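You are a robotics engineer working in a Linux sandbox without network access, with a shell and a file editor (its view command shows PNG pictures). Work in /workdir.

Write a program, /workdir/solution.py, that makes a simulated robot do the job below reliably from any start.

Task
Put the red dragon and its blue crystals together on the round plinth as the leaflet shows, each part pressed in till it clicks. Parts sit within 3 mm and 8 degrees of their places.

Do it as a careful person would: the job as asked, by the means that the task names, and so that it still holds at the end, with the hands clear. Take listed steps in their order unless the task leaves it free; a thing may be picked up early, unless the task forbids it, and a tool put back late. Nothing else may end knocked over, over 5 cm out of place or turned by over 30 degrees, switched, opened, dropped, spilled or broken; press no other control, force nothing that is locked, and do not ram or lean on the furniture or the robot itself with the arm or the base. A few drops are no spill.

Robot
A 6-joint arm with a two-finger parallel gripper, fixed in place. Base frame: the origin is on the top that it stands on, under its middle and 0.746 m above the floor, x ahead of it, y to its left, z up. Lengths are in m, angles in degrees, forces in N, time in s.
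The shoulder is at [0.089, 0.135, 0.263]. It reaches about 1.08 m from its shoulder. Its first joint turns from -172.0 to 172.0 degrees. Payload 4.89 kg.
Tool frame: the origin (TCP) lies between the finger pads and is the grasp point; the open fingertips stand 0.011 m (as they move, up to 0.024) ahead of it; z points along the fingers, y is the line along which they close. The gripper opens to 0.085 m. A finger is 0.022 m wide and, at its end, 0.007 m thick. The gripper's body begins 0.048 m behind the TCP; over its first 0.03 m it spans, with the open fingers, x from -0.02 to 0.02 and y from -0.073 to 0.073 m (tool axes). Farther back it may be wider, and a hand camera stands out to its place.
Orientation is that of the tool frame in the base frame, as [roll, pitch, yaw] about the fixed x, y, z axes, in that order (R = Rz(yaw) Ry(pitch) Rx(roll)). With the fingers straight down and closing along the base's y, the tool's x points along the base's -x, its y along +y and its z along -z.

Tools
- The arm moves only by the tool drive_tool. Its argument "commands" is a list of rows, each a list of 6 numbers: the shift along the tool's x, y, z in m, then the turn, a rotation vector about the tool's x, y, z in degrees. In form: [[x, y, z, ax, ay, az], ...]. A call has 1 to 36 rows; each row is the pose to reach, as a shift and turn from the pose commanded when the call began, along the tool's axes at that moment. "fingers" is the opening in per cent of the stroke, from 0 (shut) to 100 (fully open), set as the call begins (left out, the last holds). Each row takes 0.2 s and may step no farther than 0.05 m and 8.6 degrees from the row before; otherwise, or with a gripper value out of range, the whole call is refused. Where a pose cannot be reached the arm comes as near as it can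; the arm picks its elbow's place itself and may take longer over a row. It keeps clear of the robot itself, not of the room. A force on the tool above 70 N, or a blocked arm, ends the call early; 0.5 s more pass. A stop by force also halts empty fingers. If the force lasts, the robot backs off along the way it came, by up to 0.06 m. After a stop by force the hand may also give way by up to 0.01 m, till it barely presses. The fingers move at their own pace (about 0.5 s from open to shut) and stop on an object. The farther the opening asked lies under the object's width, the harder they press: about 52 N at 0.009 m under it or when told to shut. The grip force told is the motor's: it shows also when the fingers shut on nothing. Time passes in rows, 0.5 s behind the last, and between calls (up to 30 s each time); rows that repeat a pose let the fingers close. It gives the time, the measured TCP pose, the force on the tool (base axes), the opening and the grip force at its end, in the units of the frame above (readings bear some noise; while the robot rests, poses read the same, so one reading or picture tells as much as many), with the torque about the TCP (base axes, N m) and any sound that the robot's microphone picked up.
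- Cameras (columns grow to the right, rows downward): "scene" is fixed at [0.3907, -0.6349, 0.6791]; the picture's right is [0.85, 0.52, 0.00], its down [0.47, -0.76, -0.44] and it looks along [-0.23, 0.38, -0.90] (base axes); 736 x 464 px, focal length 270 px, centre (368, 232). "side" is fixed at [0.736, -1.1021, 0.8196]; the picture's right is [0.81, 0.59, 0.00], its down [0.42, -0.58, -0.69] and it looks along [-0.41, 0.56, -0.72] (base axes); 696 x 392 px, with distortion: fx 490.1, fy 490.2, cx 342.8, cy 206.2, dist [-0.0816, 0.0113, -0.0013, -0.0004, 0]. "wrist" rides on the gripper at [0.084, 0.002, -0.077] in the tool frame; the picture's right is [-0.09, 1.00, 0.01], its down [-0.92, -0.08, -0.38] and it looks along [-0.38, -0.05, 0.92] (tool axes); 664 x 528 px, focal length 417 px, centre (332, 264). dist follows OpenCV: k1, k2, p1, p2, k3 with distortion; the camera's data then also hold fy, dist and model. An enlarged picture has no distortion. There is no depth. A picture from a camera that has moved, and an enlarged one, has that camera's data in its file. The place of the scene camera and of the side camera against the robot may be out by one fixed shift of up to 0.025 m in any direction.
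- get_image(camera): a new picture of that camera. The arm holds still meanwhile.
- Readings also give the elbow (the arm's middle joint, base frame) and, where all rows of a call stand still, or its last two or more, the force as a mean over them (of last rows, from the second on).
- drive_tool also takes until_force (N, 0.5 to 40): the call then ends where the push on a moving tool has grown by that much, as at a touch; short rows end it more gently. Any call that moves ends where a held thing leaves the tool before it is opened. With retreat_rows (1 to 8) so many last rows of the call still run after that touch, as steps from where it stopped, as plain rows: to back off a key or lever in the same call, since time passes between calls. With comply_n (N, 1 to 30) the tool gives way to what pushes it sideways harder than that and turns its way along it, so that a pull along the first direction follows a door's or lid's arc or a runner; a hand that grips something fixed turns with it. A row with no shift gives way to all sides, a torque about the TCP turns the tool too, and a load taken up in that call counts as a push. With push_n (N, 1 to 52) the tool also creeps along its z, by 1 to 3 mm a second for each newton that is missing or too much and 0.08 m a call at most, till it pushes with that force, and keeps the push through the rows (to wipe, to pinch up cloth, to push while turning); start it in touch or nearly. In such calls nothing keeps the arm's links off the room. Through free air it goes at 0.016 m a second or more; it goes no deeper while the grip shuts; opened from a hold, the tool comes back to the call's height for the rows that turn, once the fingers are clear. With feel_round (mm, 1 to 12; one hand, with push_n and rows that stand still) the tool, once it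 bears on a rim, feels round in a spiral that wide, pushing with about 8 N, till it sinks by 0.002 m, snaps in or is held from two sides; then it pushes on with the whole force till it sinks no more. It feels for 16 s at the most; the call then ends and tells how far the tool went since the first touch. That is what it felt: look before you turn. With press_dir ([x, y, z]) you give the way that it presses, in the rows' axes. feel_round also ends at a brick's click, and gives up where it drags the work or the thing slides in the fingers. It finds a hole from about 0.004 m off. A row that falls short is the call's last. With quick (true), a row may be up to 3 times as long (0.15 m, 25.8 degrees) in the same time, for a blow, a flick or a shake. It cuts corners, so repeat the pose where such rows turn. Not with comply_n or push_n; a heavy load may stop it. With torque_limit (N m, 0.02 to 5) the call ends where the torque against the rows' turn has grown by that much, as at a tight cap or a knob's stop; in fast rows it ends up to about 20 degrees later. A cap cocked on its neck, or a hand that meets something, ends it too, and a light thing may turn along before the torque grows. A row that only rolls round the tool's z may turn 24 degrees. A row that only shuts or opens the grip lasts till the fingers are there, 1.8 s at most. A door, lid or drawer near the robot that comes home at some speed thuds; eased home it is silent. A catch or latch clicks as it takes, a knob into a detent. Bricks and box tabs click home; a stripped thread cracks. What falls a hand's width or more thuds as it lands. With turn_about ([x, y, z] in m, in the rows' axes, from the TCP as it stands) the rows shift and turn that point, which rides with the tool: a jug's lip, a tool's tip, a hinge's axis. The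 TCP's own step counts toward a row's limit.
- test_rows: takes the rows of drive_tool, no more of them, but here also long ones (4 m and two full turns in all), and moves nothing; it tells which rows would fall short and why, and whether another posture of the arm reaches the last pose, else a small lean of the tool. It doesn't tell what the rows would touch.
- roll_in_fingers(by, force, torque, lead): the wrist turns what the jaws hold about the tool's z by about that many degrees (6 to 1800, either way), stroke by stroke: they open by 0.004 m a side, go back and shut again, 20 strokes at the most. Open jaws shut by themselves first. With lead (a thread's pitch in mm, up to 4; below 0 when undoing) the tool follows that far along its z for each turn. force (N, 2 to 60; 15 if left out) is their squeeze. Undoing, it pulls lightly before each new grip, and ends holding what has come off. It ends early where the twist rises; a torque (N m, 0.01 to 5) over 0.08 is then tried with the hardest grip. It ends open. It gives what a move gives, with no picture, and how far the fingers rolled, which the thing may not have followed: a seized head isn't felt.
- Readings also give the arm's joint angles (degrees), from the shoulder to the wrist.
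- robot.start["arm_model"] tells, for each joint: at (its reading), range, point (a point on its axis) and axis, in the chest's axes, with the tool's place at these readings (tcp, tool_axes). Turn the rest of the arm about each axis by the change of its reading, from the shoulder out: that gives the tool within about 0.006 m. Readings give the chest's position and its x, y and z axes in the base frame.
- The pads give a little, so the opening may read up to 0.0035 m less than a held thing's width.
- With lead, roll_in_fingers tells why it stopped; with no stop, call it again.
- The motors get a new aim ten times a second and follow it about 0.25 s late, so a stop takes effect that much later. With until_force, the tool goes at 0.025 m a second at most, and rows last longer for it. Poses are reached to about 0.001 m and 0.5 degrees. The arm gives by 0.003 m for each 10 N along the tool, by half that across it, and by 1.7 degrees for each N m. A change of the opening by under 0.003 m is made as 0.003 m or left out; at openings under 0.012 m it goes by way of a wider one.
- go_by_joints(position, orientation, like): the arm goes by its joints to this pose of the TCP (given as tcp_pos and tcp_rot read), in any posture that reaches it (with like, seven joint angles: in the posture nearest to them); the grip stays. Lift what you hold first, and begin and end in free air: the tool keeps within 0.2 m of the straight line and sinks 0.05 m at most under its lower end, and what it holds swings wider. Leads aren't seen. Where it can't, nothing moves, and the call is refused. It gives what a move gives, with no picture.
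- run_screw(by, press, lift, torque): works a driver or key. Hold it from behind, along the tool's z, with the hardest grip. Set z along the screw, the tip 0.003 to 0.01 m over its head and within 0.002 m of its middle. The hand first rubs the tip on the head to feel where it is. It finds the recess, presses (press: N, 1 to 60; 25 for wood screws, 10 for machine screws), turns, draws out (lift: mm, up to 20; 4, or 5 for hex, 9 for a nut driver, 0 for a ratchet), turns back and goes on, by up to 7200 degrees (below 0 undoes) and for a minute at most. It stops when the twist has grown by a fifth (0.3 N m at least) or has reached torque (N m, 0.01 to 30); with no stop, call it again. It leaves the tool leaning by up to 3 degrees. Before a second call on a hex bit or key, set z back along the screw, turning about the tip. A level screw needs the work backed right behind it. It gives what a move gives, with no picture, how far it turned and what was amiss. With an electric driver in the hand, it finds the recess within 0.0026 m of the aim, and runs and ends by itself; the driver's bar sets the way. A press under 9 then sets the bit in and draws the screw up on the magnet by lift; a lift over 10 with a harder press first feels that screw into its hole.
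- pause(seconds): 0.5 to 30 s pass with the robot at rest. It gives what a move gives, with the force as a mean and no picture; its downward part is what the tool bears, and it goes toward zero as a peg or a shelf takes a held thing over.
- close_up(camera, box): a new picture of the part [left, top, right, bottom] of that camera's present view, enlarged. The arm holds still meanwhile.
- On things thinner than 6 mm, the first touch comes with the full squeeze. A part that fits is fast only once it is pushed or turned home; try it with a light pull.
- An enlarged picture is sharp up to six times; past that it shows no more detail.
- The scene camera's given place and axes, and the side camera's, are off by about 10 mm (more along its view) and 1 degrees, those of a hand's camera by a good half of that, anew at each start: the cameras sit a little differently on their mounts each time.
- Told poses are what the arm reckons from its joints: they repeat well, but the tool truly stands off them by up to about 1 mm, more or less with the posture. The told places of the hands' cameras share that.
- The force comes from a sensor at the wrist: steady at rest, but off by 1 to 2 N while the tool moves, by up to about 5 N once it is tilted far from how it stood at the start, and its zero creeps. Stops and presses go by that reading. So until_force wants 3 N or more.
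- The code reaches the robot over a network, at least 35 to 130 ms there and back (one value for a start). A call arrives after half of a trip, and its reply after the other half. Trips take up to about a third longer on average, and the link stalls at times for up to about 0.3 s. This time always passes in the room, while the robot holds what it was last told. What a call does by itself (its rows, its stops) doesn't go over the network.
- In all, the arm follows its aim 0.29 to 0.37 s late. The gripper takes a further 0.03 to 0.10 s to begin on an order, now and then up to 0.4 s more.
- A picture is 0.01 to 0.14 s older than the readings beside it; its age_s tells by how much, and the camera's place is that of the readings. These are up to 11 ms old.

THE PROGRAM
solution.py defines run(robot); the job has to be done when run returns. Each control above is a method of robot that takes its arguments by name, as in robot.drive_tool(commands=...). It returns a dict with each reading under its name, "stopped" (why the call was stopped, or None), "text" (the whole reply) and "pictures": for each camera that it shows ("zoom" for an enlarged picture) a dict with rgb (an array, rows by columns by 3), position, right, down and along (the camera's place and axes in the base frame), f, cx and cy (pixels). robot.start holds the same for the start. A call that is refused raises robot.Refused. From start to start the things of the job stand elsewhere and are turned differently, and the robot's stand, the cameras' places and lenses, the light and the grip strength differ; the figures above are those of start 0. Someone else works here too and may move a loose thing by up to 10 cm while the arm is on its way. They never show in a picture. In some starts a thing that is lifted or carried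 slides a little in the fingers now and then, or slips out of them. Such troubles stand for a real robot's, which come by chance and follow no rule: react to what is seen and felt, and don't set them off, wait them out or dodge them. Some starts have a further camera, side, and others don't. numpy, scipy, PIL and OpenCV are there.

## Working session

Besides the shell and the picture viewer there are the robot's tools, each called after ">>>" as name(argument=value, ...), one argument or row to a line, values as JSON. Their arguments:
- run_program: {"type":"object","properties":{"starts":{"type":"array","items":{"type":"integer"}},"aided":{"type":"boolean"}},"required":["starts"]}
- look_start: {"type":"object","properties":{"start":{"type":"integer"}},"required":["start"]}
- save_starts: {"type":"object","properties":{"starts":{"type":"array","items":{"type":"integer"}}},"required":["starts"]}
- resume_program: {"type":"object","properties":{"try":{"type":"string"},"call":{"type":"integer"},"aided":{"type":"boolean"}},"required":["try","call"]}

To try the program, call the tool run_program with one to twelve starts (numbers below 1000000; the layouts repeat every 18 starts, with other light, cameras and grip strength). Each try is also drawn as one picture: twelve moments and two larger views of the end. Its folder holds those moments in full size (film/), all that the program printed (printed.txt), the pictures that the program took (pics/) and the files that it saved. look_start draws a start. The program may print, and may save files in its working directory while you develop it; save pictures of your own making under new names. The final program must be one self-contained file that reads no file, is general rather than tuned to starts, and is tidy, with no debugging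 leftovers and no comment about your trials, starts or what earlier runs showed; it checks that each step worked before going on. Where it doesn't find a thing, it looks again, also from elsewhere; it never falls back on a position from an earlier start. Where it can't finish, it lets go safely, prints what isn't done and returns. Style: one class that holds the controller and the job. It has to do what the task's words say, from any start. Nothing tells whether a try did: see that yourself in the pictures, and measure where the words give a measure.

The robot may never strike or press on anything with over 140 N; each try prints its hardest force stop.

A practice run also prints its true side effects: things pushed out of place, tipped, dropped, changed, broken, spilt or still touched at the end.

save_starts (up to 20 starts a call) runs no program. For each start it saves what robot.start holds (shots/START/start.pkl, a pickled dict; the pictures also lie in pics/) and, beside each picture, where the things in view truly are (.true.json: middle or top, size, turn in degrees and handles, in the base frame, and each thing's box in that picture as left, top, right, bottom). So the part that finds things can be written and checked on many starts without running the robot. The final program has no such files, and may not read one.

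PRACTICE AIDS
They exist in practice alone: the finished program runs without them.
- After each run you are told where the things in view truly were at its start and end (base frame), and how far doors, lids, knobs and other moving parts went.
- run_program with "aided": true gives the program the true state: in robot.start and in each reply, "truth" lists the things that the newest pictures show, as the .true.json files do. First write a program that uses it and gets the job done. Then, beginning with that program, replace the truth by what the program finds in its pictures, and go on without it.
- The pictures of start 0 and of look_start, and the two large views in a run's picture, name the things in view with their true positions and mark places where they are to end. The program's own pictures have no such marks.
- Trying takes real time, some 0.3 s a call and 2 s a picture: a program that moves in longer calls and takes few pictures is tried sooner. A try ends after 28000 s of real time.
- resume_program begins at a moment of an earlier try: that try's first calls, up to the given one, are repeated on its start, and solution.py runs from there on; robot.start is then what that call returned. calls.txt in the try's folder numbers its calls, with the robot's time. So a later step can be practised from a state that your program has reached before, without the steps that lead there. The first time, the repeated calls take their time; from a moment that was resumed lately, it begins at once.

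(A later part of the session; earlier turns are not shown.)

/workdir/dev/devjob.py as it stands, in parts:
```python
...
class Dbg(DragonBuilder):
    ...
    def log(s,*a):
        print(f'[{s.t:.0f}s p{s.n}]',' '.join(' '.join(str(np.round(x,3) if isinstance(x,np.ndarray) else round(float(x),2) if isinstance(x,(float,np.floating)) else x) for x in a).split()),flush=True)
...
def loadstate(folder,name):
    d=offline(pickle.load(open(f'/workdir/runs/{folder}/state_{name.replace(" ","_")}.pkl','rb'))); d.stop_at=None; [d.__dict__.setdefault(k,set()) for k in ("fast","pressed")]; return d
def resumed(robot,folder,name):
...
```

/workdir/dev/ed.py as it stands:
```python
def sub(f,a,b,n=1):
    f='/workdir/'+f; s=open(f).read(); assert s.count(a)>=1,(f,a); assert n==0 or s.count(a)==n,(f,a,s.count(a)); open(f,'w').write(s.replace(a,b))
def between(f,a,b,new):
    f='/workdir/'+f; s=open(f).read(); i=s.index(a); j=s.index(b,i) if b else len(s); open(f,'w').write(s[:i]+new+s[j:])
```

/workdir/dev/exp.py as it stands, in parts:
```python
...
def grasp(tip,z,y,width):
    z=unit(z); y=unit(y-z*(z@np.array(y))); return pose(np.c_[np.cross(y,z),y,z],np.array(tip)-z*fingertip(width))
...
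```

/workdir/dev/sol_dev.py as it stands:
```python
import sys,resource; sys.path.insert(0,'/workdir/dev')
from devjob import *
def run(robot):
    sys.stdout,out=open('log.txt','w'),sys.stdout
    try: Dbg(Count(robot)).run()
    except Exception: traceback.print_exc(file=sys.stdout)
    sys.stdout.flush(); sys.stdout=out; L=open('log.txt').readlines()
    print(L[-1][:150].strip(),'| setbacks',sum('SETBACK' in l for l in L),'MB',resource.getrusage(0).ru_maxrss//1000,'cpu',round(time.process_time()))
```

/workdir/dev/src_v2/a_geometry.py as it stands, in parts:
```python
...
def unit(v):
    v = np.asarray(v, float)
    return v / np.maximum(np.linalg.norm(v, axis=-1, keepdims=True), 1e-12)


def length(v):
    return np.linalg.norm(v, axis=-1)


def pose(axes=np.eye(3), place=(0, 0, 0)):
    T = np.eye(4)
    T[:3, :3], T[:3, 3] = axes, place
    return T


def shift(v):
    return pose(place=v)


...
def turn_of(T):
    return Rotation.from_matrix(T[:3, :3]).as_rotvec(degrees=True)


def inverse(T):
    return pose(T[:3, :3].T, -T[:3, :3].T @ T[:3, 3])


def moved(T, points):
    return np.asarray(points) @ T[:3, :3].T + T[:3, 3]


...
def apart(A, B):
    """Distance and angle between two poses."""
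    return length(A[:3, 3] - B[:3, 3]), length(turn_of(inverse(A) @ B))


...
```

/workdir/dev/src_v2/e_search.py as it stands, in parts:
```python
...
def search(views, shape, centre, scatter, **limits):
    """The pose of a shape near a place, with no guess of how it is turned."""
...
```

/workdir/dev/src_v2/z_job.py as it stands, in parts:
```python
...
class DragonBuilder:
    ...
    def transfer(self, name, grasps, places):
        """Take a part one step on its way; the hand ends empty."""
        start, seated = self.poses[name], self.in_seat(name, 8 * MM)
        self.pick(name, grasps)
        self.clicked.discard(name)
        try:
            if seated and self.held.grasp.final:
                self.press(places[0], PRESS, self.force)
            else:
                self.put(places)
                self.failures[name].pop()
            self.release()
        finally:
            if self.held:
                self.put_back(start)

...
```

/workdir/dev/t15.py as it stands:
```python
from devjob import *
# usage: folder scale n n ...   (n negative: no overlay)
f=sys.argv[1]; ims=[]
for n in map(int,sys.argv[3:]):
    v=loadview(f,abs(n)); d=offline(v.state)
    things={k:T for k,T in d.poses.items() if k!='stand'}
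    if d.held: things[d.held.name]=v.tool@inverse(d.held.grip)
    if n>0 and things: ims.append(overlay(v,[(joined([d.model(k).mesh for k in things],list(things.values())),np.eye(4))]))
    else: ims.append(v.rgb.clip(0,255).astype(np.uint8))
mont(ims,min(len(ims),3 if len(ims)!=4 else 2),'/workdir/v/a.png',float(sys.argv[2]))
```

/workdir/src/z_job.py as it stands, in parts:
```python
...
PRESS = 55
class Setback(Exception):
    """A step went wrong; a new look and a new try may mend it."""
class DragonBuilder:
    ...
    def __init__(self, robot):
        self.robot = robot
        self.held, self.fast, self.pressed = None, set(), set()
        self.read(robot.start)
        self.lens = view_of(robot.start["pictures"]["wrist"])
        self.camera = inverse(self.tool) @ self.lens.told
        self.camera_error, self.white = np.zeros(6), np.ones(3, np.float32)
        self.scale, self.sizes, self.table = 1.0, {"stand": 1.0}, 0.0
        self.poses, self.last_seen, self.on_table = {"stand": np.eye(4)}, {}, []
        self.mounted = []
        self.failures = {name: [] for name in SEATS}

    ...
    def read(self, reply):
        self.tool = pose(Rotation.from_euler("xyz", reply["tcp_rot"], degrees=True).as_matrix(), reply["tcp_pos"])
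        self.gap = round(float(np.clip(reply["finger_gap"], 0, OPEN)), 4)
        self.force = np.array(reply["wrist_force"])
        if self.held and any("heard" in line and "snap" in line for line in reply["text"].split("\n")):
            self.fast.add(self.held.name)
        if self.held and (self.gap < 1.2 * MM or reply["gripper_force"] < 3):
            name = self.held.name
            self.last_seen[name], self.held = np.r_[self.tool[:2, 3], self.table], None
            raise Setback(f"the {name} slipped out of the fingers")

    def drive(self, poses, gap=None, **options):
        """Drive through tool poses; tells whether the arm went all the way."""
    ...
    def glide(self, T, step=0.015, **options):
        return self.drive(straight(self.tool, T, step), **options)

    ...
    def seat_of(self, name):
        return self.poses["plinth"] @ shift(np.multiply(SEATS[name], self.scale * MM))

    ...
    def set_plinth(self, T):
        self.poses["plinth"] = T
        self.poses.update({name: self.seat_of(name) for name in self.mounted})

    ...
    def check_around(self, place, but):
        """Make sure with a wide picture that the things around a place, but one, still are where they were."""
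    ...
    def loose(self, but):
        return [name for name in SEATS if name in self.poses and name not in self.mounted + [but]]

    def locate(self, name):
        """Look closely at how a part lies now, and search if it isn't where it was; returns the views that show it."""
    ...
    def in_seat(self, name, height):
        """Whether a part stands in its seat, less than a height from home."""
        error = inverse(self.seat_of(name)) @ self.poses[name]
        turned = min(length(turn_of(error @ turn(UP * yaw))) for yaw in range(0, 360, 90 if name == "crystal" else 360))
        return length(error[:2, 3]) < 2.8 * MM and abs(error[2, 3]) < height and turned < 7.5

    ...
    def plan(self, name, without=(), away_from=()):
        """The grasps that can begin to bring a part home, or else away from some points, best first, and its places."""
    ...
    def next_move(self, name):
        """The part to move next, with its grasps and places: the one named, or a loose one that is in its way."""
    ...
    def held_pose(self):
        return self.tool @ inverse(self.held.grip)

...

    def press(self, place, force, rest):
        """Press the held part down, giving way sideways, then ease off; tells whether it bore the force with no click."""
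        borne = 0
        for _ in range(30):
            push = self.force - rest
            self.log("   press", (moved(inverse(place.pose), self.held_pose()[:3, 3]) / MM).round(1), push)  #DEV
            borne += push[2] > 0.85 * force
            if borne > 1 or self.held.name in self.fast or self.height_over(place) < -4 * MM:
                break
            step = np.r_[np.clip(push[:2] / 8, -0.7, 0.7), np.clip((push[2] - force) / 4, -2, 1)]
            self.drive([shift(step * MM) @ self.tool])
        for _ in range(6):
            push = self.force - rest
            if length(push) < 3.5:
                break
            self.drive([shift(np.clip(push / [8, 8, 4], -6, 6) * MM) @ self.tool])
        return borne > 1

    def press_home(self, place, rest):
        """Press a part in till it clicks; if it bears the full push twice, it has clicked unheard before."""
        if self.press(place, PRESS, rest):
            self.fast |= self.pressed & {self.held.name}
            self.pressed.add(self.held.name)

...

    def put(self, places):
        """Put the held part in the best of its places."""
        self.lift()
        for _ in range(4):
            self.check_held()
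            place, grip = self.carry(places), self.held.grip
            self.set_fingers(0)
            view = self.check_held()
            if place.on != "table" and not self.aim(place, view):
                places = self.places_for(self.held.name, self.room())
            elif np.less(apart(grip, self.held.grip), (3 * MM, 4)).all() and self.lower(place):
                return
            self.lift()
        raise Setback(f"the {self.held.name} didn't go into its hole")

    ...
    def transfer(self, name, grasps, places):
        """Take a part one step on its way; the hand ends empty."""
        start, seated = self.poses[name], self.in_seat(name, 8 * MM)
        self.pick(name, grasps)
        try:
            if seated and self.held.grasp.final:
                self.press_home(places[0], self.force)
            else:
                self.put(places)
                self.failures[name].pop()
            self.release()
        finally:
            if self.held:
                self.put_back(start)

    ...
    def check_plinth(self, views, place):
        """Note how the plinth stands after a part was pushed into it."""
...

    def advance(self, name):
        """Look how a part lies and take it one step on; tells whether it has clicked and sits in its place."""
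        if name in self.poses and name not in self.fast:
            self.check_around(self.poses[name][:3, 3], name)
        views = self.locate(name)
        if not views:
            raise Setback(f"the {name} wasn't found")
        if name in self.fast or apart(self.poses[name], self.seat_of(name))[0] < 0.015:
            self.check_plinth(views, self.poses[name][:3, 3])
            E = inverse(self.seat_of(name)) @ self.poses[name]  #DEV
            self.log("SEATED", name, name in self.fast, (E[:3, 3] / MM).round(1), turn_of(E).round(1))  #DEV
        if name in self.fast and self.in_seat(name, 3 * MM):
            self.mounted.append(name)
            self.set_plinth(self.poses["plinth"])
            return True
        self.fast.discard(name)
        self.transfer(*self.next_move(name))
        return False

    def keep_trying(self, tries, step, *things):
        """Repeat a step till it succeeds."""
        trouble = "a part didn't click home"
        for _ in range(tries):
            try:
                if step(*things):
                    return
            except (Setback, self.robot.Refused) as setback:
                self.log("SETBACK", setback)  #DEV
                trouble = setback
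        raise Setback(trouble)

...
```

>>> resume_program(
  try="021_start1",
  call=191,
  aided=true,
)

```text
start 1: the program ran to its end; ended at 986 s after 531 calls; force stops 0; side effects: none; picture: runs/029_start1/film.png
truly, at the start (base frame, m): dragon plinth middle [0.529, -0.373, 0.013], turned 104.0 degrees; crystal cluster middle [0.411, -0.247, 0.01], turned -155.0 degrees; dragon body middle [0.728, -0.514, 0.024], turned 51.0 degrees; dragon tail middle [0.633, -0.599, 0.012], turned 13.0 degrees; dragon wing middle [0.509, -0.579, 0.063], turned 129.0 degrees; dragon wing middle [0.212, -0.208, 0.063], turned 129.0 degrees; dragon neck middle [0.257, -0.37, 0.009], turned 52.0 degrees; dragon head middle [0.319, -0.413, 0.009], turned 69.0 degrees; leaflet middle [0.162, -0.536, 0.128], turned 118.0 degrees
truly, at the end (base frame, m): dragon plinth middle [0.529, -0.373, 0.013], turned 104.0 degrees; crystal cluster middle [0.566, -0.329, 0.041], turned 15.0 degrees; dragon body middle [0.521, -0.375, 0.053], turned 104.0 degrees; dragon tail middle [0.461, -0.374, 0.103], turned 101.0 degrees; dragon wing middle [0.534, -0.433, 0.125], turned 101.0 degrees; dragon wing middle [0.506, -0.317, 0.125], turned 105.0 degrees; dragon neck middle [0.552, -0.367, 0.103], turned 103.0 degrees; dragon head middle [0.568, -0.363, 0.142], turned 103.0 degrees
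```

```bash
cd /workdir && grep "feel\|press\|heard\|carried\|\] grasp\|checkpoint\|SETB\|SEATED\|stopped" runs/029_start1/log.txt | cut -d']' -f2- | cut -c1-90 | awk '/feel/{n++; if(n>12 && n%8) next} !/feel/{n=0} {print}' | head -230
```

```text
 === checkpoint tail call 0
 grasp 4 z [-0.98 0.17 0. ] tilt 37.0
 carried to table 14.79 up [ 0.96 -0.26 0.1 ] tilt 8.0
 press [-0.2 0.2 -0.2] [-0.3 -0.1 0.1]
 press [-0.2 0.2 -0.2] [-0.4 -0.1 0.3]
 press [-0.3 0.2 -0.2] [-0.4 0.3 2.9]
 press [-0.3 0.2 -0.2] [-0.4 0.3 2.8]
 grasp 52 z [-0.55 -0.11 -0.83] tilt 54.0
 carried to plinth 4.84 up [-0. -0. 1.] tilt 34.0
 feel 151 [0.6 0.1 8.8] [-0.2 -0. -0.2]
 feel 151 [0.6 0. 8.7] [3.1 3.6 4.4]
 feel 148 [0.7 0. 8.7] [2. 2.8 3. ]
 feel 148 [0.2 0. 8.6] [2.5 3.6 4.8]
 feel 145 [1.1 0.4 7.9] [2.3 1.4 3.5]
 feel 142 [1.5 0.4 7.5] [4.1 1.5 4.3]
 feel 139 [1.4 0.5 7.5] [3.4 3.1 4.9]
 feel 136 [2.3 0.1 7.1] [2.1 1.1 3.9]
 feel 133 [2.1 0.3 7. ] [4.7 1.1 5.6]
 feel 130 [1.9 0.4 6.7] [7.1 2.9 6.5]
 feel 127 [1.9 0.4 6.7] [6.1 5.1 6.5]
 feel 124 [2. 0.6 6.9] [6. 6.1 7.9]
 feel 112 [2.3 0.5 6.7] [7.9 1.8 6.9]
 feel 94 [1.7 0.1 5.9] [ 2.3 -2.4 4.8]
 feel 73 [ 1.2 -0.5 5.4] [-1.2 -0.4 3.4]
 press [0.8 0.3 4.9] [0.9 4.1 5.5]
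 press [0.8 0.2 4.9] [-0.7 4.2 6.9]
 press [0.7 0.4 4.8] [0.7 3. 7.7]
 press [0.6 0.2 4.9] [1.1 3. 7.6]
 press [0.7 0.1 4.9] [0.4 1.8 8.4]
 grasp 52 z [-0.55 -0.11 -0.83] tilt 54.0
 carried to plinth 4.87 up [-0. -0. 1.] tilt 34.0
 feel 151 [-0.1 0.6 8.1] [ 0.1 -0.4 -0.1]
 feel 151 [0.1 0.7 7.9] [ 1.5 -0.5 3. ]
 feel 151 [0.4 0.7 7.5] [1.7 0.2 4. ]
 feel 148 [0.6 0.5 7. ] [3.6 2.1 5.5]
 feel 145 [0.8 0.6 4.3] [ 1.7 -2.3 1. ]
 press [0.8 0.6 4.3] [1.8 2.2 1. ]
 press [1. 0.8 3.1] [0.6 1.6 1.3]
 press [1. 0.7 0.8] [0.9 0.6 0.7]
 press [1.2 0.4 0.7] [-0.6 1.1 3.4]
 press [1.2 0.4 0.6] [-1.5 1.4 6.5]
 press [1.2 0.4 0.6] [-1.5 1.7 6.3]
 press [1. 0.5 0.4] [-2.2 2. 8.6]
 press [1. 0.5 0.4] [-2.4 1.8 8.6]
 SEATED tail False [ 0.2 -0.1 1.5] [-0. -0.4 -1.4]
 grasp 0 z [ 0. -0.26 -0.97] tilt 15.0
 press [0.3 0.6 1.3] [0. 0. 0.]
 press [0.3 0.6 1.2] [-0.1 0.6 4.3]
 press [0.3 0.6 1.1] [-0.8 1.9 9.6]
 press [0.2 0.7 1.1] [-1.2 2.6 11.9]
 press [0.3 0.6 1. ] [-3.3 1.6 16.8]
 press [0.2 0.6 1. ] [-1.6 1.2 21. ]
 heard: snap [-3.3, 4.0, 25.3]
 press [0.2 0.6 0.2] [-2.3 2.2 23.5]
 SEATED tail True [ 0.4 -0. 0.4] [-0.1 -0.4 -1.3]
 === checkpoint right wing call 200
 grasp 0 z [-0. 0. -1.] tilt 2.0
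 carried to plinth 0.07 up [-0. -0. 1.] tilt 1.0
 feel 151 [0. 0. 1.1] [0.8 0.5 0. ]
 press [0. 0. 1.1] [-0.7 0.6 0. ]
 press [ 0.1 -0.1 1.1] [-1.1 1.1 4. ]
 press [ 0. -0.1 1. ] [-2.1 2.1 8.7]
 press [-0. -0.2 0.9] [-1.1 2. 13.2]
 press [-0.2 -0.2 0.8] [-1.1 2.6 17.4]
 press [-0.4 -0.1 0.7] [-1.4 2.9 19.9]
 heard: snap [-2.8, 0.4, 23.2]
 press [-0.2 0.2 -0.4] [-2.6 0.4 22.4]
 SEATED right wing True [ 0.3 0.1 -1.1] [-0.6 -0.4 -1. ]
 === checkpoint left wing call 246
 grasp 0 z [ 0.26 0. -0.97] tilt 12.0
 carried to plinth 0.08 up [-0. -0. 1.] tilt 14.0
 feel 151 [0.2 0.1 2.3] [-0.4 0.2 1.8]
 press [0.2 0.1 2.3] [-0.1 -0.4 1.8]
 press [-0. -0.2 1.8] [-0.9 -0.1 4.7]
 press [ 0. -0.1 1.3] [-2.6 0.7 8.7]
 press [ 0.1 -0.1 1.2] [-3.4 1.9 13.9]
 press [ 0.1 -0.1 1. ] [-1.1 1.7 18.3]
 heard: snap [-2.9, 3.3, 22.1]
 press [ 0.5 0.2 -0.2] [-2.7 2.8 21.7]
 SEATED left wing True [-0.2 0.2 -0.4] [-0.6 0.9 -0.3]
 === checkpoint neck call 291
 grasp 3 z [-0.97 0.07 -0.25] tilt 20.0
 carried to left rack 7.45 up [0. 0. 1.] tilt 75.0
 feel 151 [ 0.5 -0.2 9.2] [-0. -0.2 -0.1]
 feel 151 [ 0.6 -0.2 9.3] [2.2 1.3 3.7]
 feel 148 [ 0.5 -0.2 9.3] [2.8 1.9 8. ]
 feel 145 [ 0.5 -0.2 9.2] [ 3.1 -0.6 4.6]
 feel 142 [ 0.6 -0.2 9.2] [2.7 1.7 7.4]
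 feel 139 [ 0.6 -0.1 9.2] [0.4 0.8 4.2]
 feel 136 [0.3 0.2 6.8] [ 2.1 -0.7 0.6]
 feel 136 [0.6 0.2 5.8] [-0. -0.4 0. ]
 feel 136 [0.6 0.2 3.6] [-0.3 -0.4 -0.8]
 press [0.6 0.2 3.6] [ 0. -0.5 -0.8]
 press [0.4 0.2 2.5] [-0.2 -0.5 -0.7]
 press [0.4 0.3 0.9] [ 0. -0.4 1.8]
 press [0.4 0.2 0.8] [1.3 2.3 8.2]
 press [0.4 0.2 0.8] [ 1. -2.5 13.1]
 grasp 0 z [ 0. 0.26 -0.97] tilt 15.0
 carried to plinth 0.09 up [-0. -0. 1.] tilt 15.0
 feel 151 [ 0.2 -0.9 8.4] [-0.3 0.3 0.3]
 feel 151 [ 0.2 -0.8 8.4] [-0.1 0.6 2.8]
 feel 151 [ 0.3 -0.7 6.2] [0.1 0.3 0.2]
 feel 151 [ 0.4 -0.8 4.6] [-0. -0.2 0.5]
 press [ 0.4 -0.8 4.6] [0.2 0. 0.5]
 press [ 0. -0.6 2.9] [-0.1 0. 0.1]
 press [ 0.1 -0.6 1.4] [ 0.3 -0.2 0.9]
 press [-0.1 -0.6 1.2] [-0.5 0.3 5.2]
 press [-0.3 -0.7 1.1] [0.1 0.5 9.6]
 press [-0.3 -0.6 1.1] [-0.1 0.8 14.1]
 heard: snap [-4.1, 1.7, 15.9]
 press [-0. -0.6 0.1] [-2.8 1.9 17.1]
 SEATED neck True [ 0.1 -0.1 0.4] [-0.1 0.2 -0.9]
 === checkpoint head call 379
 grasp 18 z [-0.76 -0.54 -0.36] tilt 39.0
 carried to left rack 15.64 up [0. 0. 1.] tilt 72.0
 feel 151 [ 0.6 -0.2 8.3] [-0. -0.6 0.4]
 feel 151 [ 0.7 -0.2 8.4] [ 1.1 -1.2 4.6]
 feel 148 [ 0.6 -0.3 8.3] [ 1.7 -2.2 4.1]
 feel 145 [ 0.4 -0.2 5.8] [ 0.6 -1.1 0. ]
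 feel 145 [ 0.6 -0.3 5.3] [-1.7 -1. 1.1]
 feel 145 [ 0.7 -0.5 3.9] [0.4 0. 0.3]
 press [ 0.7 -0.5 3.9] [-0.3 -0.3 0.3]
 press [ 0.6 -0.4 1.7] [-0.6 -0.1 0.2]
 press [ 0.6 -0.4 0.3] [-0.7 0.3 1.9]
 press [ 0.6 -0.4 0.2] [-0.2 -0.3 9.3]
 press [ 0.6 -0.4 0.2] [-0.2 -0.1 8.9]
 grasp 0 z [ 0. -0.26 -0.97] tilt 14.0
 carried to plinth 0.12 up [-0. -0. 1.] tilt 15.0
 feel 151 [-0.6 0.2 9. ] [ 0.1 -0.6 -0.2]
 feel 151 [0.1 0.7 8.4] [1.7 1.3 3.5]
 feel 148 [0. 0.2 7.8] [2. 3.7 3.5]
 feel 145 [-0.2 0.6 7.1] [0.8 0.8 3.9]
 feel 142 [-0.4 0.5 6.7] [3.1 2.2 3.4]
 feel 142 [-0.4 0.5 6.7] [3.7 2.3 5.6]
 feel 139 [-0.3 0.3 6.6] [2.1 3.7 5.4]
 feel 136 [-0.2 0.4 6.6] [0. 2.2 4.9]
 feel 133 [-0. 0.7 6.3] [ 0.9 -0.7 5. ]
 feel 130 [-0.3 0.6 6.1] [4. 2. 5.1]
 feel 127 [-0.2 0.4 6.1] [2.9 3.9 5.7]
 feel 124 [-0.1 0.5 6.1] [0.3 2. 4.8]
 feel 112 [-0.4 0.7 6. ] [ 5.1 -0. 5.7]
 feel 88 [-0.2 0.5 5.9] [4.8 0.4 6. ]
 feel 64 [-0.1 0.5 6. ] [-0.3 -3.8 4.8]
 feel 40 [0.2 0.2 5.8] [-4.7 -1.7 6.1]
 feel 16 [-0.5 -0.1 5.9] [4.6 5.7 6.3]
 feel 1 [ 0.1 -0.1 5.9] [-4.5 -2. 5.9]
 feel 1 [ 0.1 -0.1 5.9] [-4.5 -2. 5.9]
 carried to plinth 0.11 up [-0. -0. 1.] tilt 16.0
 feel 151 [0.2 0.2 8.1] [0.4 1.1 0.2]
 feel 151 [0.1 0.5 7.5] [0.7 0.7 1.1]
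 feel 151 [-0. 0.7 6.6] [0.8 0.6 3. ]
 feel 151 [-0. 0.7 6.2] [1.1 0.7 3.7]
 feel 148 [0.1 0.3 6.1] [-0.4 2.2 4.2]
 feel 145 [0. 0.4 6.1] [1. 1. 4.5]
 feel 142 [-0.1 0.4 5.6] [3.4 2.7 6.9]
 feel 139 [0.1 0.2 5.7] [0.7 3.8 4.9]
 feel 136 [0.4 0.3 5.7] [-2.6 1.1 3.7]
 feel 133 [0.1 0.5 5.3] [1.1 0.4 6.6]
 feel 130 [-0.1 0.4 5.3] [3.2 2.2 5.4]
 feel 127 [0.2 0.4 4.4] [1.8 4.7 4.7]
 press [0.2 0.4 4.4] [-5. 0.7 4.7]
 press [0.2 0.4 4. ] [-2. 1.7 8.5]
 press [0. 0.5 3.6] [-1.6 2.2 10.6]
 press [-0.1 0.4 2.9] [-1.9 2.9 13.5]
 heard: snap [-3.4, 1.3, 12.0]
 press [ 0.3 0.4 -1. ] [-2.7 0.3 10.4]
 SEATED head True [ 0. 0.2 -0.4] [ 0.1 0.1 -1.4]
```

```bash
cd /workdir && cat > /tmp/e.py <<'EOF'
import sys; sys.path.insert(0,'/workdir/dev')
from ed import *
Z='src/z_job.py'
sub(Z,'''        self.held, self.fast, self.pressed = None, set(), set()
''','''        self.held, self.clicks = None, 0
''')
sub(Z,'''        self.mounted = []
''','''        self.mounted, self.pressed = [], []
''')
between(Z,'''        if self.held and any("heard"''','''        if self.held and (self.gap''','''        sounds = " ".join(line for line in reply["text"].split("\\n") if "heard" in line)
        self.clicks += sounds.count("snap") - sounds.count("pop")
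''')
between(Z,'''    def press(self''','''    def put(self''','''    def all_clicked(self):
        return self.clicks > len(self.mounted)

    def press(self, place, force, rest):
        """Press the held part down till it clicks or bears the force, then ease off; tells whether it went in.

        On the rim of a hole it slides round in a spiral, and it gives way before it levers anything loose."""
        turns = np.sqrt(np.arange(121) * 0.36)[:, None]
        spiral = 0.4 * turns * np.c_[np.cos(2 * np.pi * turns), np.sin(2 * np.pi * turns), 0 * turns]
        rim, borne = place.depth / MM - 1.8, 0
        for _ in range(80):
            push, height = self.force - rest, (self.held_pose() - place.pose)[2, 3] / MM
            inside = not place.depth or height < 0.47 * place.depth / MM
            rim = max(rim, height) if push[2] > 2.5 else rim
            wanted = force if inside else min(force, 4.5 + 3 * max(rim - height, 0))
            bears, high = push[2] > 0.75 * wanted, place.depth and height > 2.5
            self.log("   press", len(spiral), (moved(inverse(place.pose), self.held_pose()[:3, 3]) / MM).round(1), (push @ place.pose[:3, :3]).round(1))  #DEV
            borne += inside and bears
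            if borne > (10 if high else 2) or self.all_clicked() or height < -4 or len(spiral) < 4:
                break
            sideways = unit(push[:2] + 1e-6) * np.clip((length(push[:2]) - 3 * bool(bears and high)) / 6, 0, 0.8)
            steps = np.r_[sideways, np.clip((push[2] - wanted) / 5, -1.5, 1)][None]
            if bears and high:
                steps, spiral = steps + spiral[1:4] - spiral[0], spiral[3:]
            self.drive([shift(step * MM) @ self.tool for step in steps])
        for _ in range(6):
            push = self.force - rest
            if length(push) < 3.5:
                break
            self.drive([shift(np.clip(push / [8, 8, 5], -6, 6) * MM) @ self.tool])
        if borne and force == PRESS:
            self.pressed.append(self.held.name)
        return inside

    def lower(self, place):
        """Set the held part down or into its hole; tells whether it is there."""
        T, home = place.pose @ self.held.grip, place.on == "plinth" and self.held.grasp.final
        for rise in (6 * MM, 3 * MM):
            self.glide(shift(UP * (place.depth + rise)) @ T)
        rest = self.force
        self.glide(shift(-2 * MM * UP) @ T, 0.001, until_force=3.5)
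        return self.press(place, PRESS if home else 9 if place.depth else 3, rest)

''')
sub(Z,'''self.press_home(places[0], self.force)''','''self.press(places[0], PRESS, self.force)''')
sub(Z,'''self.in_seat(name, 8 * MM)''','''self.in_seat(name, (3 if name in self.pressed else 8) * MM)''')
between(Z,'''    def advance(self''','''    def keep_trying''','''    def press_others_again(self):
        """Press the mounted parts once more, till the one that has popped loose clicks."""
        for name in self.mounted:
            grasps, places = self.plan(name)
            firm = [grasp for grasp in grasps if grasp.final]
            if firm and not self.all_clicked():
                with suppress(Setback):
                    self.transfer(name, firm, places)

    def advance(self, name):
        """Look how a part lies and take it one step on; tells whether it has clicked and sits in its place."""
        if name in self.poses and not self.all_clicked():
            self.check_around(self.poses[name][:3, 3], name)
        views = self.locate(name)
        if not views:
            raise Setback(f"the {name} wasn't found")
        if self.all_clicked() or apart(self.poses[name], self.seat_of(name))[0] < 0.015:
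            self.check_plinth(views, self.poses[name][:3, 3])
            E = inverse(self.seat_of(name)) @ self.poses[name]  #DEV
            self.log("SEATED", name, self.clicks, (E[:3, 3] / MM).round(1), turn_of(E).round(1))  #DEV
        if self.in_seat(name, 3 * MM) and (self.all_clicked() or self.pressed.count(name) > 1):
            if not self.all_clicked():
                self.press_others_again()
            self.mounted.append(name)
            self.clicks = len(self.mounted)
            self.set_plinth(self.poses["plinth"])
            return True
        self.clicks = min(self.clicks, len(self.mounted))
        self.transfer(*self.next_move(name))
        return False

''')
sub('dev/devjob.py','[d.__dict__.setdefault(k,set()) for k in ("fast","pressed")]','d.pressed=[]; d.clicks=len(d.mounted)')
EOF
python /tmp/e.py; cat > dev/lg.sh <<'EOF'
#!/bin/bash
# compact log: press lines are summarised
python3 - "$@" <<'PY'
import sys,re,numpy as np
pat=sys.argv[2] if len(sys.argv)>2 else '.'
P=[]
def flush():
    global P
    if P:
        a=np.array([[float(x) for x in re.findall(r'-?\d+\.?\d*',l.split('press')[1])] for l in P])
        l=f"    press n{len(a)} strokes {int(121-a[-1,0])//3} h {a[0,3]}->{a[-1,3]} xy {a[-1,1:3]} maxlat {np.hypot(a[:,4],a[:,5]).max():.1f} maxz {a[:,6].max()}"
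        if re.search(pat,l): print(l)
    P=[]
for l in open(f'/workdir/runs/{sys.argv[1]}/log.txt'):
    if '] press ' in l: P.append(l); continue
    if 'heard' not in l: flush()
    if re.search(pat,l): print(l.rstrip()[:170])
flush()
PY
EOF
chmod +x dev/lg.sh; cp dev/sol_dev.py solution.py
```

```text
(no output)
```

>>> run_program(
  starts=[0,9,10,11,12,13],
  aided=true,
)

```text
start 0: the program ran to its end; ended at 3548 s after 2292 calls; force stops 0; side effects: none; picture: runs/030_start0/film.png
truly, at the start (base frame, m): dragon plinth middle [0.149, -0.537, 0.008], turned 158.0 degrees; crystal cluster middle [0.377, -0.507, 0.005], turned 117.0 degrees; dragon body middle [0.361, -0.82, 0.02], turned 142.0 degrees; dragon tail middle [0.431, -0.669, 0.016], turned 95.0 degrees; dragon wing middle [0.171, -0.807, 0.064], turned 90.0 degrees; dragon wing middle [0.171, -0.321, 0.064], turned 90.0 degrees; dragon neck middle [0.313, -0.276, 0.004], turned -128.0 degrees; dragon head middle [0.459, -0.502, 0.004], turned 18.0 degrees
truly, at the end (base frame, m): dragon plinth middle [0.149, -0.536, 0.008], turned 158.0 degrees; crystal cluster middle [0.133, -0.475, 0.04], turned 158.0 degrees; dragon body middle [0.146, -0.544, 0.052], turned 158.0 degrees; dragon tail middle [0.105, -0.597, 0.108], turned 155.0 degrees; dragon wing middle [0.206, -0.571, 0.132], turned 155.0 degrees; dragon wing middle [0.196, -0.298, 0.009], turned 130.0 degrees; dragon neck middle [0.313, -0.276, 0.004], turned -128.0 degrees; dragon head middle [0.459, -0.502, 0.004], turned 18.0 degrees
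Stopped: the left wing wasn't found. Not mounted: left wing, neck, head. | setbacks 18 MB 396 cpu 529

start 9: the program ran to its end; ended at 1365 s after 951 calls; force stops 0; side effects: none; picture: runs/030_start9/film.png
truly, at the start (base frame, m): dragon plinth middle [0.205, -0.533, 0.009], turned 166.0 degrees; crystal cluster middle [0.263, -0.28, 0.005], turned 91.0 degrees; dragon body middle [0.276, -0.877, 0.021], turned 97.0 degrees; dragon tail middle [0.371, -0.533, 0.008], turned -127.0 degrees; dragon wing middle [0.152, -0.784, 0.066], turned 94.0 degrees; dragon wing middle [0.12, -0.297, 0.066], turned 94.0 degrees; dragon neck middle [0.063, -0.527, 0.005], turned -74.0 degrees; dragon head middle [0.421, -0.61, 0.005], turned 107.0 degrees
truly, at the end (base frame, m): dragon plinth middle [0.204, -0.534, 0.009], turned 166.0 degrees; crystal cluster middle [0.18, -0.474, 0.041], turned -14.0 degrees; dragon body middle [0.202, -0.543, 0.054], turned 166.0 degrees; dragon tail middle [0.17, -0.603, 0.111], turned 165.0 degrees; dragon wing middle [0.267, -0.562, 0.136], turned 162.0 degrees; dragon wing middle [0.254, -0.344, 0.066], turned -176.0 degrees; dragon neck middle [0.063, -0.527, 0.005], turned -74.0 degrees; dragon head middle [0.421, -0.61, 0.005], turned 107.0 degrees; leaflet middle [-0.115, -0.592, 0.127], turned 89.0 degrees
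Stopped: there is no way to take the left wing to its seat. Not mounted: left wing, neck, head. | setbacks 16 MB 377 cpu 148

start 10: the program ran to its end; ended at 1121 s after 848 calls; force stops 0; side effects: none; picture: runs/030_start10/film.png
truly, at the start (base frame, m): dragon plinth middle [0.29, -0.556, 0.007], turned 13.0 degrees; crystal cluster middle [0.118, -0.464, 0.004], turned -43.0 degrees; dragon body middle [0.229, -0.843, 0.019], turned -16.0 degrees; dragon tail middle [0.059, -0.751, 0.015], turned -96.0 degrees; dragon wing middle [0.12, -0.819, 0.061], turned 87.0 degrees; dragon wing middle [0.146, -0.338, 0.061], turned 87.0 degrees; dragon neck middle [0.12, -0.654, 0.003], turned 164.0 degrees; dragon head middle [0.403, -0.755, 0.003], turned 16.0 degrees
truly, at the end (base frame, m): dragon plinth middle [0.29, -0.557, 0.007], turned 13.0 degrees; crystal cluster middle [0.336, -0.597, 0.038], turned 13.0 degrees; dragon body middle [0.288, -0.548, 0.05], turned 13.0 degrees; dragon tail middle [0.29, -0.485, 0.103], turned 10.0 degrees; dragon wing middle [0.226, -0.561, 0.127], turned 10.0 degrees; dragon wing middle [0.172, -0.301, -0.004], turned 86.0 degrees; dragon neck middle [0.12, -0.654, 0.003], turned 164.0 degrees; dragon head middle [0.403, -0.755, 0.003], turned 16.0 degrees
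Stopped: there is no way to take the left wing to its seat. Not mounted: left wing, neck, head. | setbacks 19 MB 352 cpu 99

start 11: the program ran to its end; ended at 1136 s after 842 calls; force stops 0; side effects: none; picture: runs/030_start11/film.png
truly, at the start (base frame, m): dragon plinth middle [0.043, 0.568, 0.004], turned 51.0 degrees; crystal cluster middle [-0.036, 0.286, 0.001], turned -141.0 degrees; dragon body middle [0.087, 0.898, 0.015], turned 176.0 degrees; dragon tail middle [0.047, 0.8, 0.003], turned -26.0 degrees; dragon wing middle [0.194, 0.832, 0.056], turned -91.0 degrees; dragon wing middle [0.189, 0.354, 0.056], turned -91.0 degrees; dragon neck middle [0.132, 0.348, 0.001], turned 48.0 degrees; dragon head middle [0.265, 0.439, 0.001], turned 153.0 degrees; leaflet middle [0.447, 0.559, 0.133], turned -95.0 degrees
truly, at the end (base frame, m): dragon plinth middle [0.043, 0.567, 0.004], turned 51.0 degrees; crystal cluster middle [0.102, 0.565, 0.034], turned 51.0 degrees; dragon body middle [0.036, 0.572, 0.045], turned 51.0 degrees; dragon tail middle [-0.002, 0.621, 0.096], turned 51.0 degrees; dragon wing middle [-0.002, 0.525, 0.119], turned 50.0 degrees; dragon wing middle [0.074, 0.62, 0.119], turned 52.0 degrees; dragon neck middle [0.062, 0.552, 0.096], turned 51.0 degrees; dragon head middle [0.075, 0.542, 0.137], turned 52.0 degrees; leaflet middle [0.447, 0.559, 0.133], turned -95.0 degrees
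The dragon and its crystals are mounted. | setbacks 5 MB 347 cpu 104

start 12: the program ran to its end; ended at 1107 s after 799 calls; force stops 0; side effects: none; picture: runs/030_start12/film.png
truly, at the start (base frame, m): dragon plinth middle [0.299, -0.49, 0.012], turned -100.0 degrees; crystal cluster middle [0.383, -0.18, 0.008], turned 17.0 degrees; dragon body middle [0.391, -0.836, 0.024], turned -5.0 degrees; dragon tail middle [0.419, -0.7, 0.011], turned 163.0 degrees; dragon wing middle [0.216, -0.765, 0.067], turned 93.0 degrees; dragon wing middle [0.187, -0.281, 0.067], turned 93.0 degrees; dragon neck middle [0.417, -0.222, 0.008], turned -37.0 degrees; dragon head middle [0.421, -0.383, 0.008], turned -131.0 degrees
truly, at the end (base frame, m): dragon plinth middle [0.299, -0.488, 0.012], turned -100.0 degrees; crystal cluster middle [0.242, -0.516, 0.043], turned 79.0 degrees; dragon body middle [0.308, -0.49, 0.056], turned -100.0 degrees; dragon tail middle [0.368, -0.518, 0.111], turned -103.0 degrees; dragon wing middle [0.321, -0.426, 0.136], turned -102.0 degrees; dragon wing middle [0.297, -0.555, 0.136], turned -98.0 degrees; dragon neck middle [0.273, -0.484, 0.111], turned -100.0 degrees; dragon head middle [0.255, -0.48, 0.154], turned -100.0 degrees; leaflet middle [-0.001, -0.513, 0.126], turned 108.0 degrees
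The dragon and its crystals are mounted. | setbacks 0 MB 347 cpu 80

start 13: the program ran to its end; ended at 3750 s after 2547 calls; force stops 0; side effects: none; picture: runs/030_start13/film.png
truly, at the start (base frame, m): dragon plinth middle [0.237, -0.605, 0.012], turned 166.0 degrees; crystal cluster middle [0.045, -0.373, 0.008], turned 121.0 degrees; dragon body middle [0.035, -0.814, 0.024], turned -161.0 degrees; dragon tail middle [0.162, -0.91, 0.019], turned 53.0 degrees; dragon wing middle [0.115, -0.844, 0.068], turned 91.0 degrees; dragon wing middle [0.107, -0.356, 0.068], turned 91.0 degrees; dragon neck middle [0.052, -0.633, 0.008], turned -123.0 degrees; dragon head middle [0.266, -0.446, 0.007], turned -151.0 degrees; leaflet middle [-0.137, -0.736, 0.133], turned 90.0 degrees
truly, at the end (base frame, m): dragon plinth middle [0.237, -0.605, 0.012], turned 166.0 degrees; crystal cluster middle [0.213, -0.545, 0.044], turned -104.0 degrees; dragon body middle [0.235, -0.614, 0.056], turned 166.0 degrees; dragon tail middle [0.202, -0.673, 0.113], turned 163.0 degrees; dragon wing middle [0.3, -0.631, 0.138], turned 164.0 degrees; dragon wing middle [0.13, -0.32, 0.0], turned 93.0 degrees; dragon neck middle [0.052, -0.633, 0.008], turned -123.0 degrees; dragon head middle [0.266, -0.446, 0.007], turned -151.0 degrees; leaflet middle [-0.137, -0.736, 0.133], turned 90.0 degrees
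Stopped: the left wing wasn't found. Not mounted: left wing, neck, head. | setbacks 19 MB 422 cpu 499
```

```bash
cd /workdir && for s in 0 9 10 13; do echo == $s; dev/lg.sh 030_start$s | sed -n '/checkpoint left wing/,$p' | grep -v "try\|plinth check" | head -17; done
```

```text
== 0
[876s p117] === checkpoint left wing call 642
[886s p120] locate left wing 0.88 [0. 0.02] up [-0.04 -0.01 1. ]
[886s p120] plan left wing 0.86 ['plinth'] () 0
[894s p120] grasp 0 z [ 0.26 0. -0.97] tilt 12.0
[894s p121] pregrasp 0.76 [-0.3 -0.1 0.3]
[899s p121] gripped 13.6 12.26 [ 0.8 -0.4 0. ]
[900s p121] stopped stopped in row 6: the held thing left the tool; the commanded pose is now the measured one [0.5, -0.2, -1.0]
[902s p121] SETBACK the left wing slipped out of the fingers
[904s p121] TRUE dragon wing [ 0.206 -0.571 0.132] -> [ 0.196 -0.298 0.009] 130.0 102
[1080s p157] SETBACK the left wing wasn't found
[1248s p191] SETBACK the left wing wasn't found
[1425s p227] SETBACK the left wing wasn't found
[1595s p261] SETBACK the left wing wasn't found
[1762s p295] SETBACK the left wing wasn't found
[1934s p329] SETBACK the left wing wasn't found
[2122s p365] SETBACK the left wing wasn't found
[2296s p399] SETBACK the left wing wasn't found
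== 9
[912s p123] === checkpoint left wing call 630
[923s p126] locate left wing 0.79 [0. 0.23] up [-0.04 -0.01 1. ]
[923s p126] plan left wing 1.03 ['plinth'] () 0
[933s p126] grasp 0 z [ 0.26 0. -0.97] tilt 13.0
[933s p127] pregrasp 0.88 [-0.2 -0.1 0.1]
[937s p127] gripped 14.0 12.57 [-0.7 -0.4 0. ]
[938s p127] stopped stopped in row 6: the held thing left the tool; the commanded pose is now the measured one [-1.2, -0.1, -0.5]
[940s p127] SETBACK the left wing slipped out of the fingers
[943s p127] TRUE dragon wing [ 0.267 -0.562 0.136] -> [ 0.123 -0.277 0.039] 94.0 33
[1030s p145] locate left wing 0.82 [0. 0.165] up [-0.55 0.04 0.84]
[1030s p145] plan left wing 7.75 ['left rack', 'plinth'] () 0
[1036s p145] grasp 0 z [ 0.87 0. -0.5 ] tilt 27.0
[1036s p146] pregrasp 0.8 [ 0.3 -0.1 -0.2]
[1040s p146] gripped 14.0 12.57 [ 0. 0. -0.5]
[1044s p147] in hand 0.83 [0. 0.4 0. ] [-0.6 -0.1 -0.4] sd [0.3 0.3 0.5 0.1 0.2 0.1] gap 14.0
[1052s p147] carried to left rack 6.38 up [0. 0. 1.] tilt 60.0
[1053s p148] in hand 0.8 [-0.1 -0.1 0. ] [ 0.1 0.1 -0. ] sd [0.3 0.3 0.4 0.1 0.2 0.1] gap 13.6
== 10
[639s p99] === checkpoint left wing call 470
[649s p102] locate left wing 0.85 [0.001 0.111] up [-0.05 -0.01 1. ]
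[649s p102] plan left wing 0.86 ['plinth'] () 0
[658s p102] grasp 0 z [ 0.26 0. -0.97] tilt 12.0
[658s p103] pregrasp 0.91 [-0.2 -0.4 0.4]
[662s p103] gripped 13.3 11.81 [ 0.7 -1. 0.2]
[666s p104] in hand 0.61 [3.7 1.3 4. ] [ 0.2 -1.1 -0.5] sd [0.6 0.4 0.8 0.4 0.6 0.2] gap 13.3
[672s p104] carried to plinth 0.22 up [-0. -0. 1.] tilt 14.0
[674s p105] in hand 0.87 [ 1.7 0.8 -2.9] [ 0.9 -0.9 -0.1] sd [0.5 0.3 0.7 0.2 0.5 0.2] gap 13.3
[674s p105] aim 0.76 [-0.1 0.1 -0. ] -0.03
[677s p106] in hand 0.9 [-1.5 -0.4 0.2] [-0.4 1.8 0.1] sd [0.5 0.3 0.6 0.2 0.5 0.1] gap 13.3
[680s p106] carried to plinth 0.23 up [-0. -0. 1.] tilt 15.0
[681s p107] in hand 0.87 [-1. -0.1 0.2] [-0.2 0.9 0.2] sd [0.6 0.3 0.7 0.2 0.6 0.2] gap 13.3
[681s p107] aim 0.7 [ 0. 0.4 -0. ] -0.06
    press n46 strokes 40 h 11.1->10.8 xy [-2.3  0.4] maxlat 3.5 maxz 7.3
[744s p108] in hand 0.88 [-0.3 0.2 -0.1] [0.5 0.5 0.1] sd [0.5 0.3 0.7 0.2 0.6 0.2] gap 13.3
[746s p108] carried to plinth 0.25 up [-0. -0. 1.] tilt 16.0
== 13
[1260s p145] === checkpoint left wing call 912
[1406s p177] SETBACK the left wing wasn't found
[1576s p213] SETBACK the left wing wasn't found
[1734s p247] SETBACK the left wing wasn't found
[1893s p281] SETBACK the left wing wasn't found
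[2060s p315] SETBACK the left wing wasn't found
[2223s p349] SETBACK the left wing wasn't found
[2379s p383] SETBACK the left wing wasn't found
[2534s p417] SETBACK the left wing wasn't found
[2691s p451] SETBACK the left wing wasn't found
[2832s p481] SETBACK the left wing wasn't found
[2979s p513] SETBACK the left wing wasn't found
[3126s p545] SETBACK the left wing wasn't found
[3292s p581] SETBACK the left wing wasn't found
[3439s p613] SETBACK the left wing wasn't found
[3600s p647] SETBACK the left wing wasn't found
[3747s p679] SETBACK the left wing wasn't found
```

```bash
cd /workdir && for s in 0 9 10 11 12 13; do echo == $s; dev/lg.sh 030_start$s 'SETB|pop|stopped' | grep -v "no way\|wasn't found" | cut -c1-110; done; python dev/t20.py 030 | grep "SLIP\|wing"
```

```text
== 0
[572s p81] stopped stopped in row 2: the held thing left the tool; the commanded pose is now the measured one 
[572s p81] SETBACK the tail slipped out of the fingers
[729s p101] SETBACK there is no place for the tail in this grip
[900s p121] stopped stopped in row 6: the held thing left the tool; the commanded pose is now the measured one
[902s p121] SETBACK the left wing slipped out of the fingers
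== 9
[153s p31] SETBACK the crystal isn't where it was
[938s p127] stopped stopped in row 6: the held thing left the tool; the commanded pose is now the measured one
[940s p127] SETBACK the left wing slipped out of the fingers
== 10
[310s p52] stopped stopped in row 10: the held thing left the tool; the commanded pose is now the measured one
[313s p52] SETBACK the body slipped out of the fingers
[416s p68] stopped stopped in row 10: the held thing left the tool; the commanded pose is now the measured one
[419s p68] SETBACK the tail slipped out of the fingers
[460s p76] stopped stopped in row 5: the held thing left the tool; the commanded pose is now the measured one 
[462s p76] SETBACK the tail slipped out of the fingers
[903s p111] SETBACK the left wing didn't go into its hole
== 11
[352s p60] SETBACK there is no place for the tail in this grip
[387s p65] SETBACK there is no place for the tail in this grip
[428s p72] SETBACK there is no place for the tail in this grip
[464s p77] SETBACK there is no place for the tail in this grip
[503s p82] SETBACK there is no place for the tail in this grip
== 12
[989s p121] stopped stopped in row 6: the held thing left the tool; the commanded pose is now the measured one
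== 13
[478s p39] SETBACK the left wing didn't go into its hole
[809s p98] stopped t: 814.1 tcp_pos: [0.1257, -0.5834, 0.2529] tcp_rot: [148.6, 19.1, 133.8] wrist_force: [-0.
[826s p98] SETBACK the arm was stopped on its way
[850s p103] stopped t: 855.4 tcp_pos: [0.1327, -0.5863, 0.2009] tcp_rot: [152.0, 26.7, 138.8] wrist_force: [-0
[868s p103] SETBACK the arm was stopped on its way
body       h 2 030_10 d13.0 a  0 z[-1.   0.3  0. ] gap/sc 71.3 w 71.4 | 0.6/0/68.5 SLIP
left wing  h 0 030_10 d13.0 a  0 z[ 0.3  0.  -1. ] gap/sc 13.8 w 12.3 | 5.6/1/13.3 3.5/1/13.3 1.6/2/13.3 1.0/1/13.3 0.4/1/13.3 0.5/0/13.3 0.3/0/13.3 1.3/1/13.3 
left wing  h 0 030_11 d13.0 a  0 z[-0.  0. -1.] gap/sc 13.7 w 12.3 | 0.1/1/12.7 2.2/2/12.7 
left wing  h 0 030_12 d13.0 a  0 z[ 0.3  0.  -1. ] gap/sc 13.8 w 12.3 | 4.6/3/13.7 1.9/1/13.7 
left wing  h 0 030_13 d13.0 a  0 z[ 0.3  0.  -1. ] gap/sc 13.8 w 12.3 | 3.2/2/14.1 2.9/2/14.1 1.0/1/14.1 0.5/0/14.1 1.2/1/14.1 2.5/2/14.1 2.6/1/14.1 1.0/1/14.1 
left wing  h 0 030_9 d13.0 a  0 z[ 0.9  0.  -0.5] gap/sc 13.7 w 12.3 | 0.4/1/14.0 0.1/0/13.6 0.2/1/14.0 0.5/0/13.6 
right wing h 0 030_0 d13.0 a  0 z[ 0.3  0.  -1. ] gap/sc 13.6 w 12.3 | 1.0/0/13.6 0.5/0/13.6 
right wing h 0 030_10 d13.0 a  0 z[-0.3  0.  -1. ] gap/sc 13.2 w 12.3 | 1.9/2/13.3 0.6/1/12.7 
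right wing h 0 030_11 d13.0 a  0 z[-0.  0. -1.] gap/sc 13.4 w 12.3 | 0.5/0/12.4 0.7/1/12.4 
right wing h 0 030_12 d13.0 a  0 z[ 0.3  0.  -1. ] gap/sc 13.8 w 12.3 | 0.1/1/13.7 0.5/0/13.7 
right wing h 0 030_13 d13.0 a  0 z[-0.  0. -1.] gap/sc 13.8 w 12.3 | 0.3/1/14.1 0.6/1/14.1 
right wing h 0 030_9 d13.0 a  0 z[ 0.3  0.  -1. ] gap/sc 13.7 w 12.3 | 0.2/3/14.0 0.6/1/14.0 
tail       h25 030_10 d 9.0 a  0 z[ 0.7  0.2 -0.7] gap/sc 15.8 w 14.6 | 0.2/1/15.2 SLIP
tail       h46 030_10 d 9.0 a  0 z[-0.5  0.8 -0.4] gap/sc 11.4 w  8.0 | 0.4/4/10.9 SLIP
tail       h47 030_0 d 2.0 a  8 z[-0.8  0.3 -0.5] gap/sc  8.5 w  8.0 | 29.0/46/8.5 SLIP
```

```bash
cd /workdir && python dev/t15.py 030_start10 0.7 103 104 105 106 107 108; sed -n '/checkpoint left wing/,$p' runs/030_start10/log.txt | grep press | head -46 | awk 'NR%3==1' | cut -d']' -f2-; dev/lg.sh 030_start10 | sed -n '/744s/,$p' | grep -v "plinth check"| head -32; grep -n "89[89]\.[0-9] s\|90[0-2]\.[0-9] s" runs/030_start0/calls.txt | head -4
```

```text
 press 121 [-0.4 -0.2 11.1] [-0.3 0.4 0.1]
 press 121 [-0.4 -0.2 11.1] [0.3 0.9 2.8]
 press 115 [-0.3 -0.1 11.1] [ 0.4 -0.6 4. ]
 press 106 [-0. -0.2 11.1] [ 0.1 -0.4 4.4]
 press 97 [-0.4 -1.1 11.1] [-1.4 2. 5.1]
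 press 88 [-0.2 0.4 11. ] [2.4 1.8 5. ]
 press 79 [-0.5 -1.2 11. ] [-1.5 1.7 5.1]
 press 70 [ 0.7 0.6 11. ] [ 2.5 -0.8 4.4]
 press 61 [-1.1 -0.2 11.3] [0.3 2.8 5.1]
 press 52 [ 1.1 -1.7 11. ] [-1. -1. 4.2]
 press 46 [ 1.3 0.4 11.1] [ 0.5 -0.3 6.7]
 press 37 [-0.6 1.1 11.1] [2.1 1.4 5.5]
 press 28 [-0.7 -2.8 11.1] [-0.9 2.4 5.1]
 press 19 [ 2. -1.5 11.1] [-0.4 -1.2 4.4]
 press 10 [ 0.9 1.6 11.1] [ 3.1 -0.1 7.3]
 press 1 [-2.3 0.4 10.8] [0.1 3.3 5.5]
[744s p108] in hand 0.88 [-0.3 0.2 -0.1] [0.5 0.5 0.1] sd [0.5 0.3 0.7 0.2 0.6 0.2] gap 13.3
[746s p108] carried to plinth 0.25 up [-0. -0. 1.] tilt 16.0
[748s p109] in hand 0.89 [-0.5 -0.1 -0. ] [-0. 0.3 0.1] sd [0.6 0.3 0.7 0.2 0.6 0.2] gap 13.3
[748s p109] aim 0.72 [-0. 0.3 -0.1] -0.09
    press n55 strokes 40 h 11.0->11.0 xy [-3.6  1. ] maxlat 3.0 maxz 6.3
[818s p110] in hand 0.88 [-0.1 0.1 0.3] [0.2 0.2 0.2] sd [0.5 0.3 0.7 0.2 0.6 0.2] gap 13.3
[820s p110] carried to plinth 0.25 up [-0. -0. 1.] tilt 16.0
[822s p111] in hand 0.89 [-1.3 0. 0. ] [-0.2 0.9 0.2] sd [0.6 0.3 0.7 0.2 0.7 0.2] gap 13.3
[822s p111] aim 0.72 [-0.1 0.3 -0. ] -0.05
    press n55 strokes 40 h 11.4->11.3 xy [-3.9  0.1] maxlat 3.7 maxz 6.8
[903s p111] SETBACK the left wing didn't go into its hole
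[906s p111] TRUE dragon wing [ 0.226 -0.561 0.127] -> [ 0.172 -0.301 -0.004] 86.0 90
[913s p114] locate left wing 0.24 [ 0.069 172.026] up [-0.25 0.02 -0.97]
[933s p118] try left wing 0.66 [ 0.172 -0.334 0.007] 175 0.05 0.04
[942s p120] locate left wing 0.84 [0.001 2.298] up [-0.17 0.99 0. ]
[942s p120] plan left wing inf False () 0
[942s p120] plan left wing inf False ['neck'] 0
[942s p120] plan left wing inf False ['head'] 0
[942s p120] SETBACK there is no way to take the left wing to its seat
[954s p123] locate left wing 0.86 [0. 0.16] up [-0.16 0.99 0. ]
[954s p123] plan left wing inf False () 0
[954s p123] plan left wing inf False ['neck'] 0
[954s p123] plan left wing inf False ['head'] 0
[954s p123] SETBACK there is no way to take the left wing to its seat
[967s p126] locate left wing 0.84 [0. 0.152] up [-0.17 0.99 0. ]
[967s p126] plan left wing inf False () 0
[967s p126] plan left wing inf False ['neck'] 0
[967s p126] plan left wing inf False ['head'] 0
[967s p126] SETBACK there is no way to take the left wing to its seat
[979s p129] locate left wing 0.86 [0. 0.121] up [-0.17 0.99 0. ]
[979s p129] plan left wing inf False () 0
[979s p129] plan left wing inf False ['neck'] 0
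658:658 898.6 s drive_tool
659:659 899.8 s drive_tool
660:660 901.6 s drive_tool
1291:1291 1899.7 s drive_tool
```

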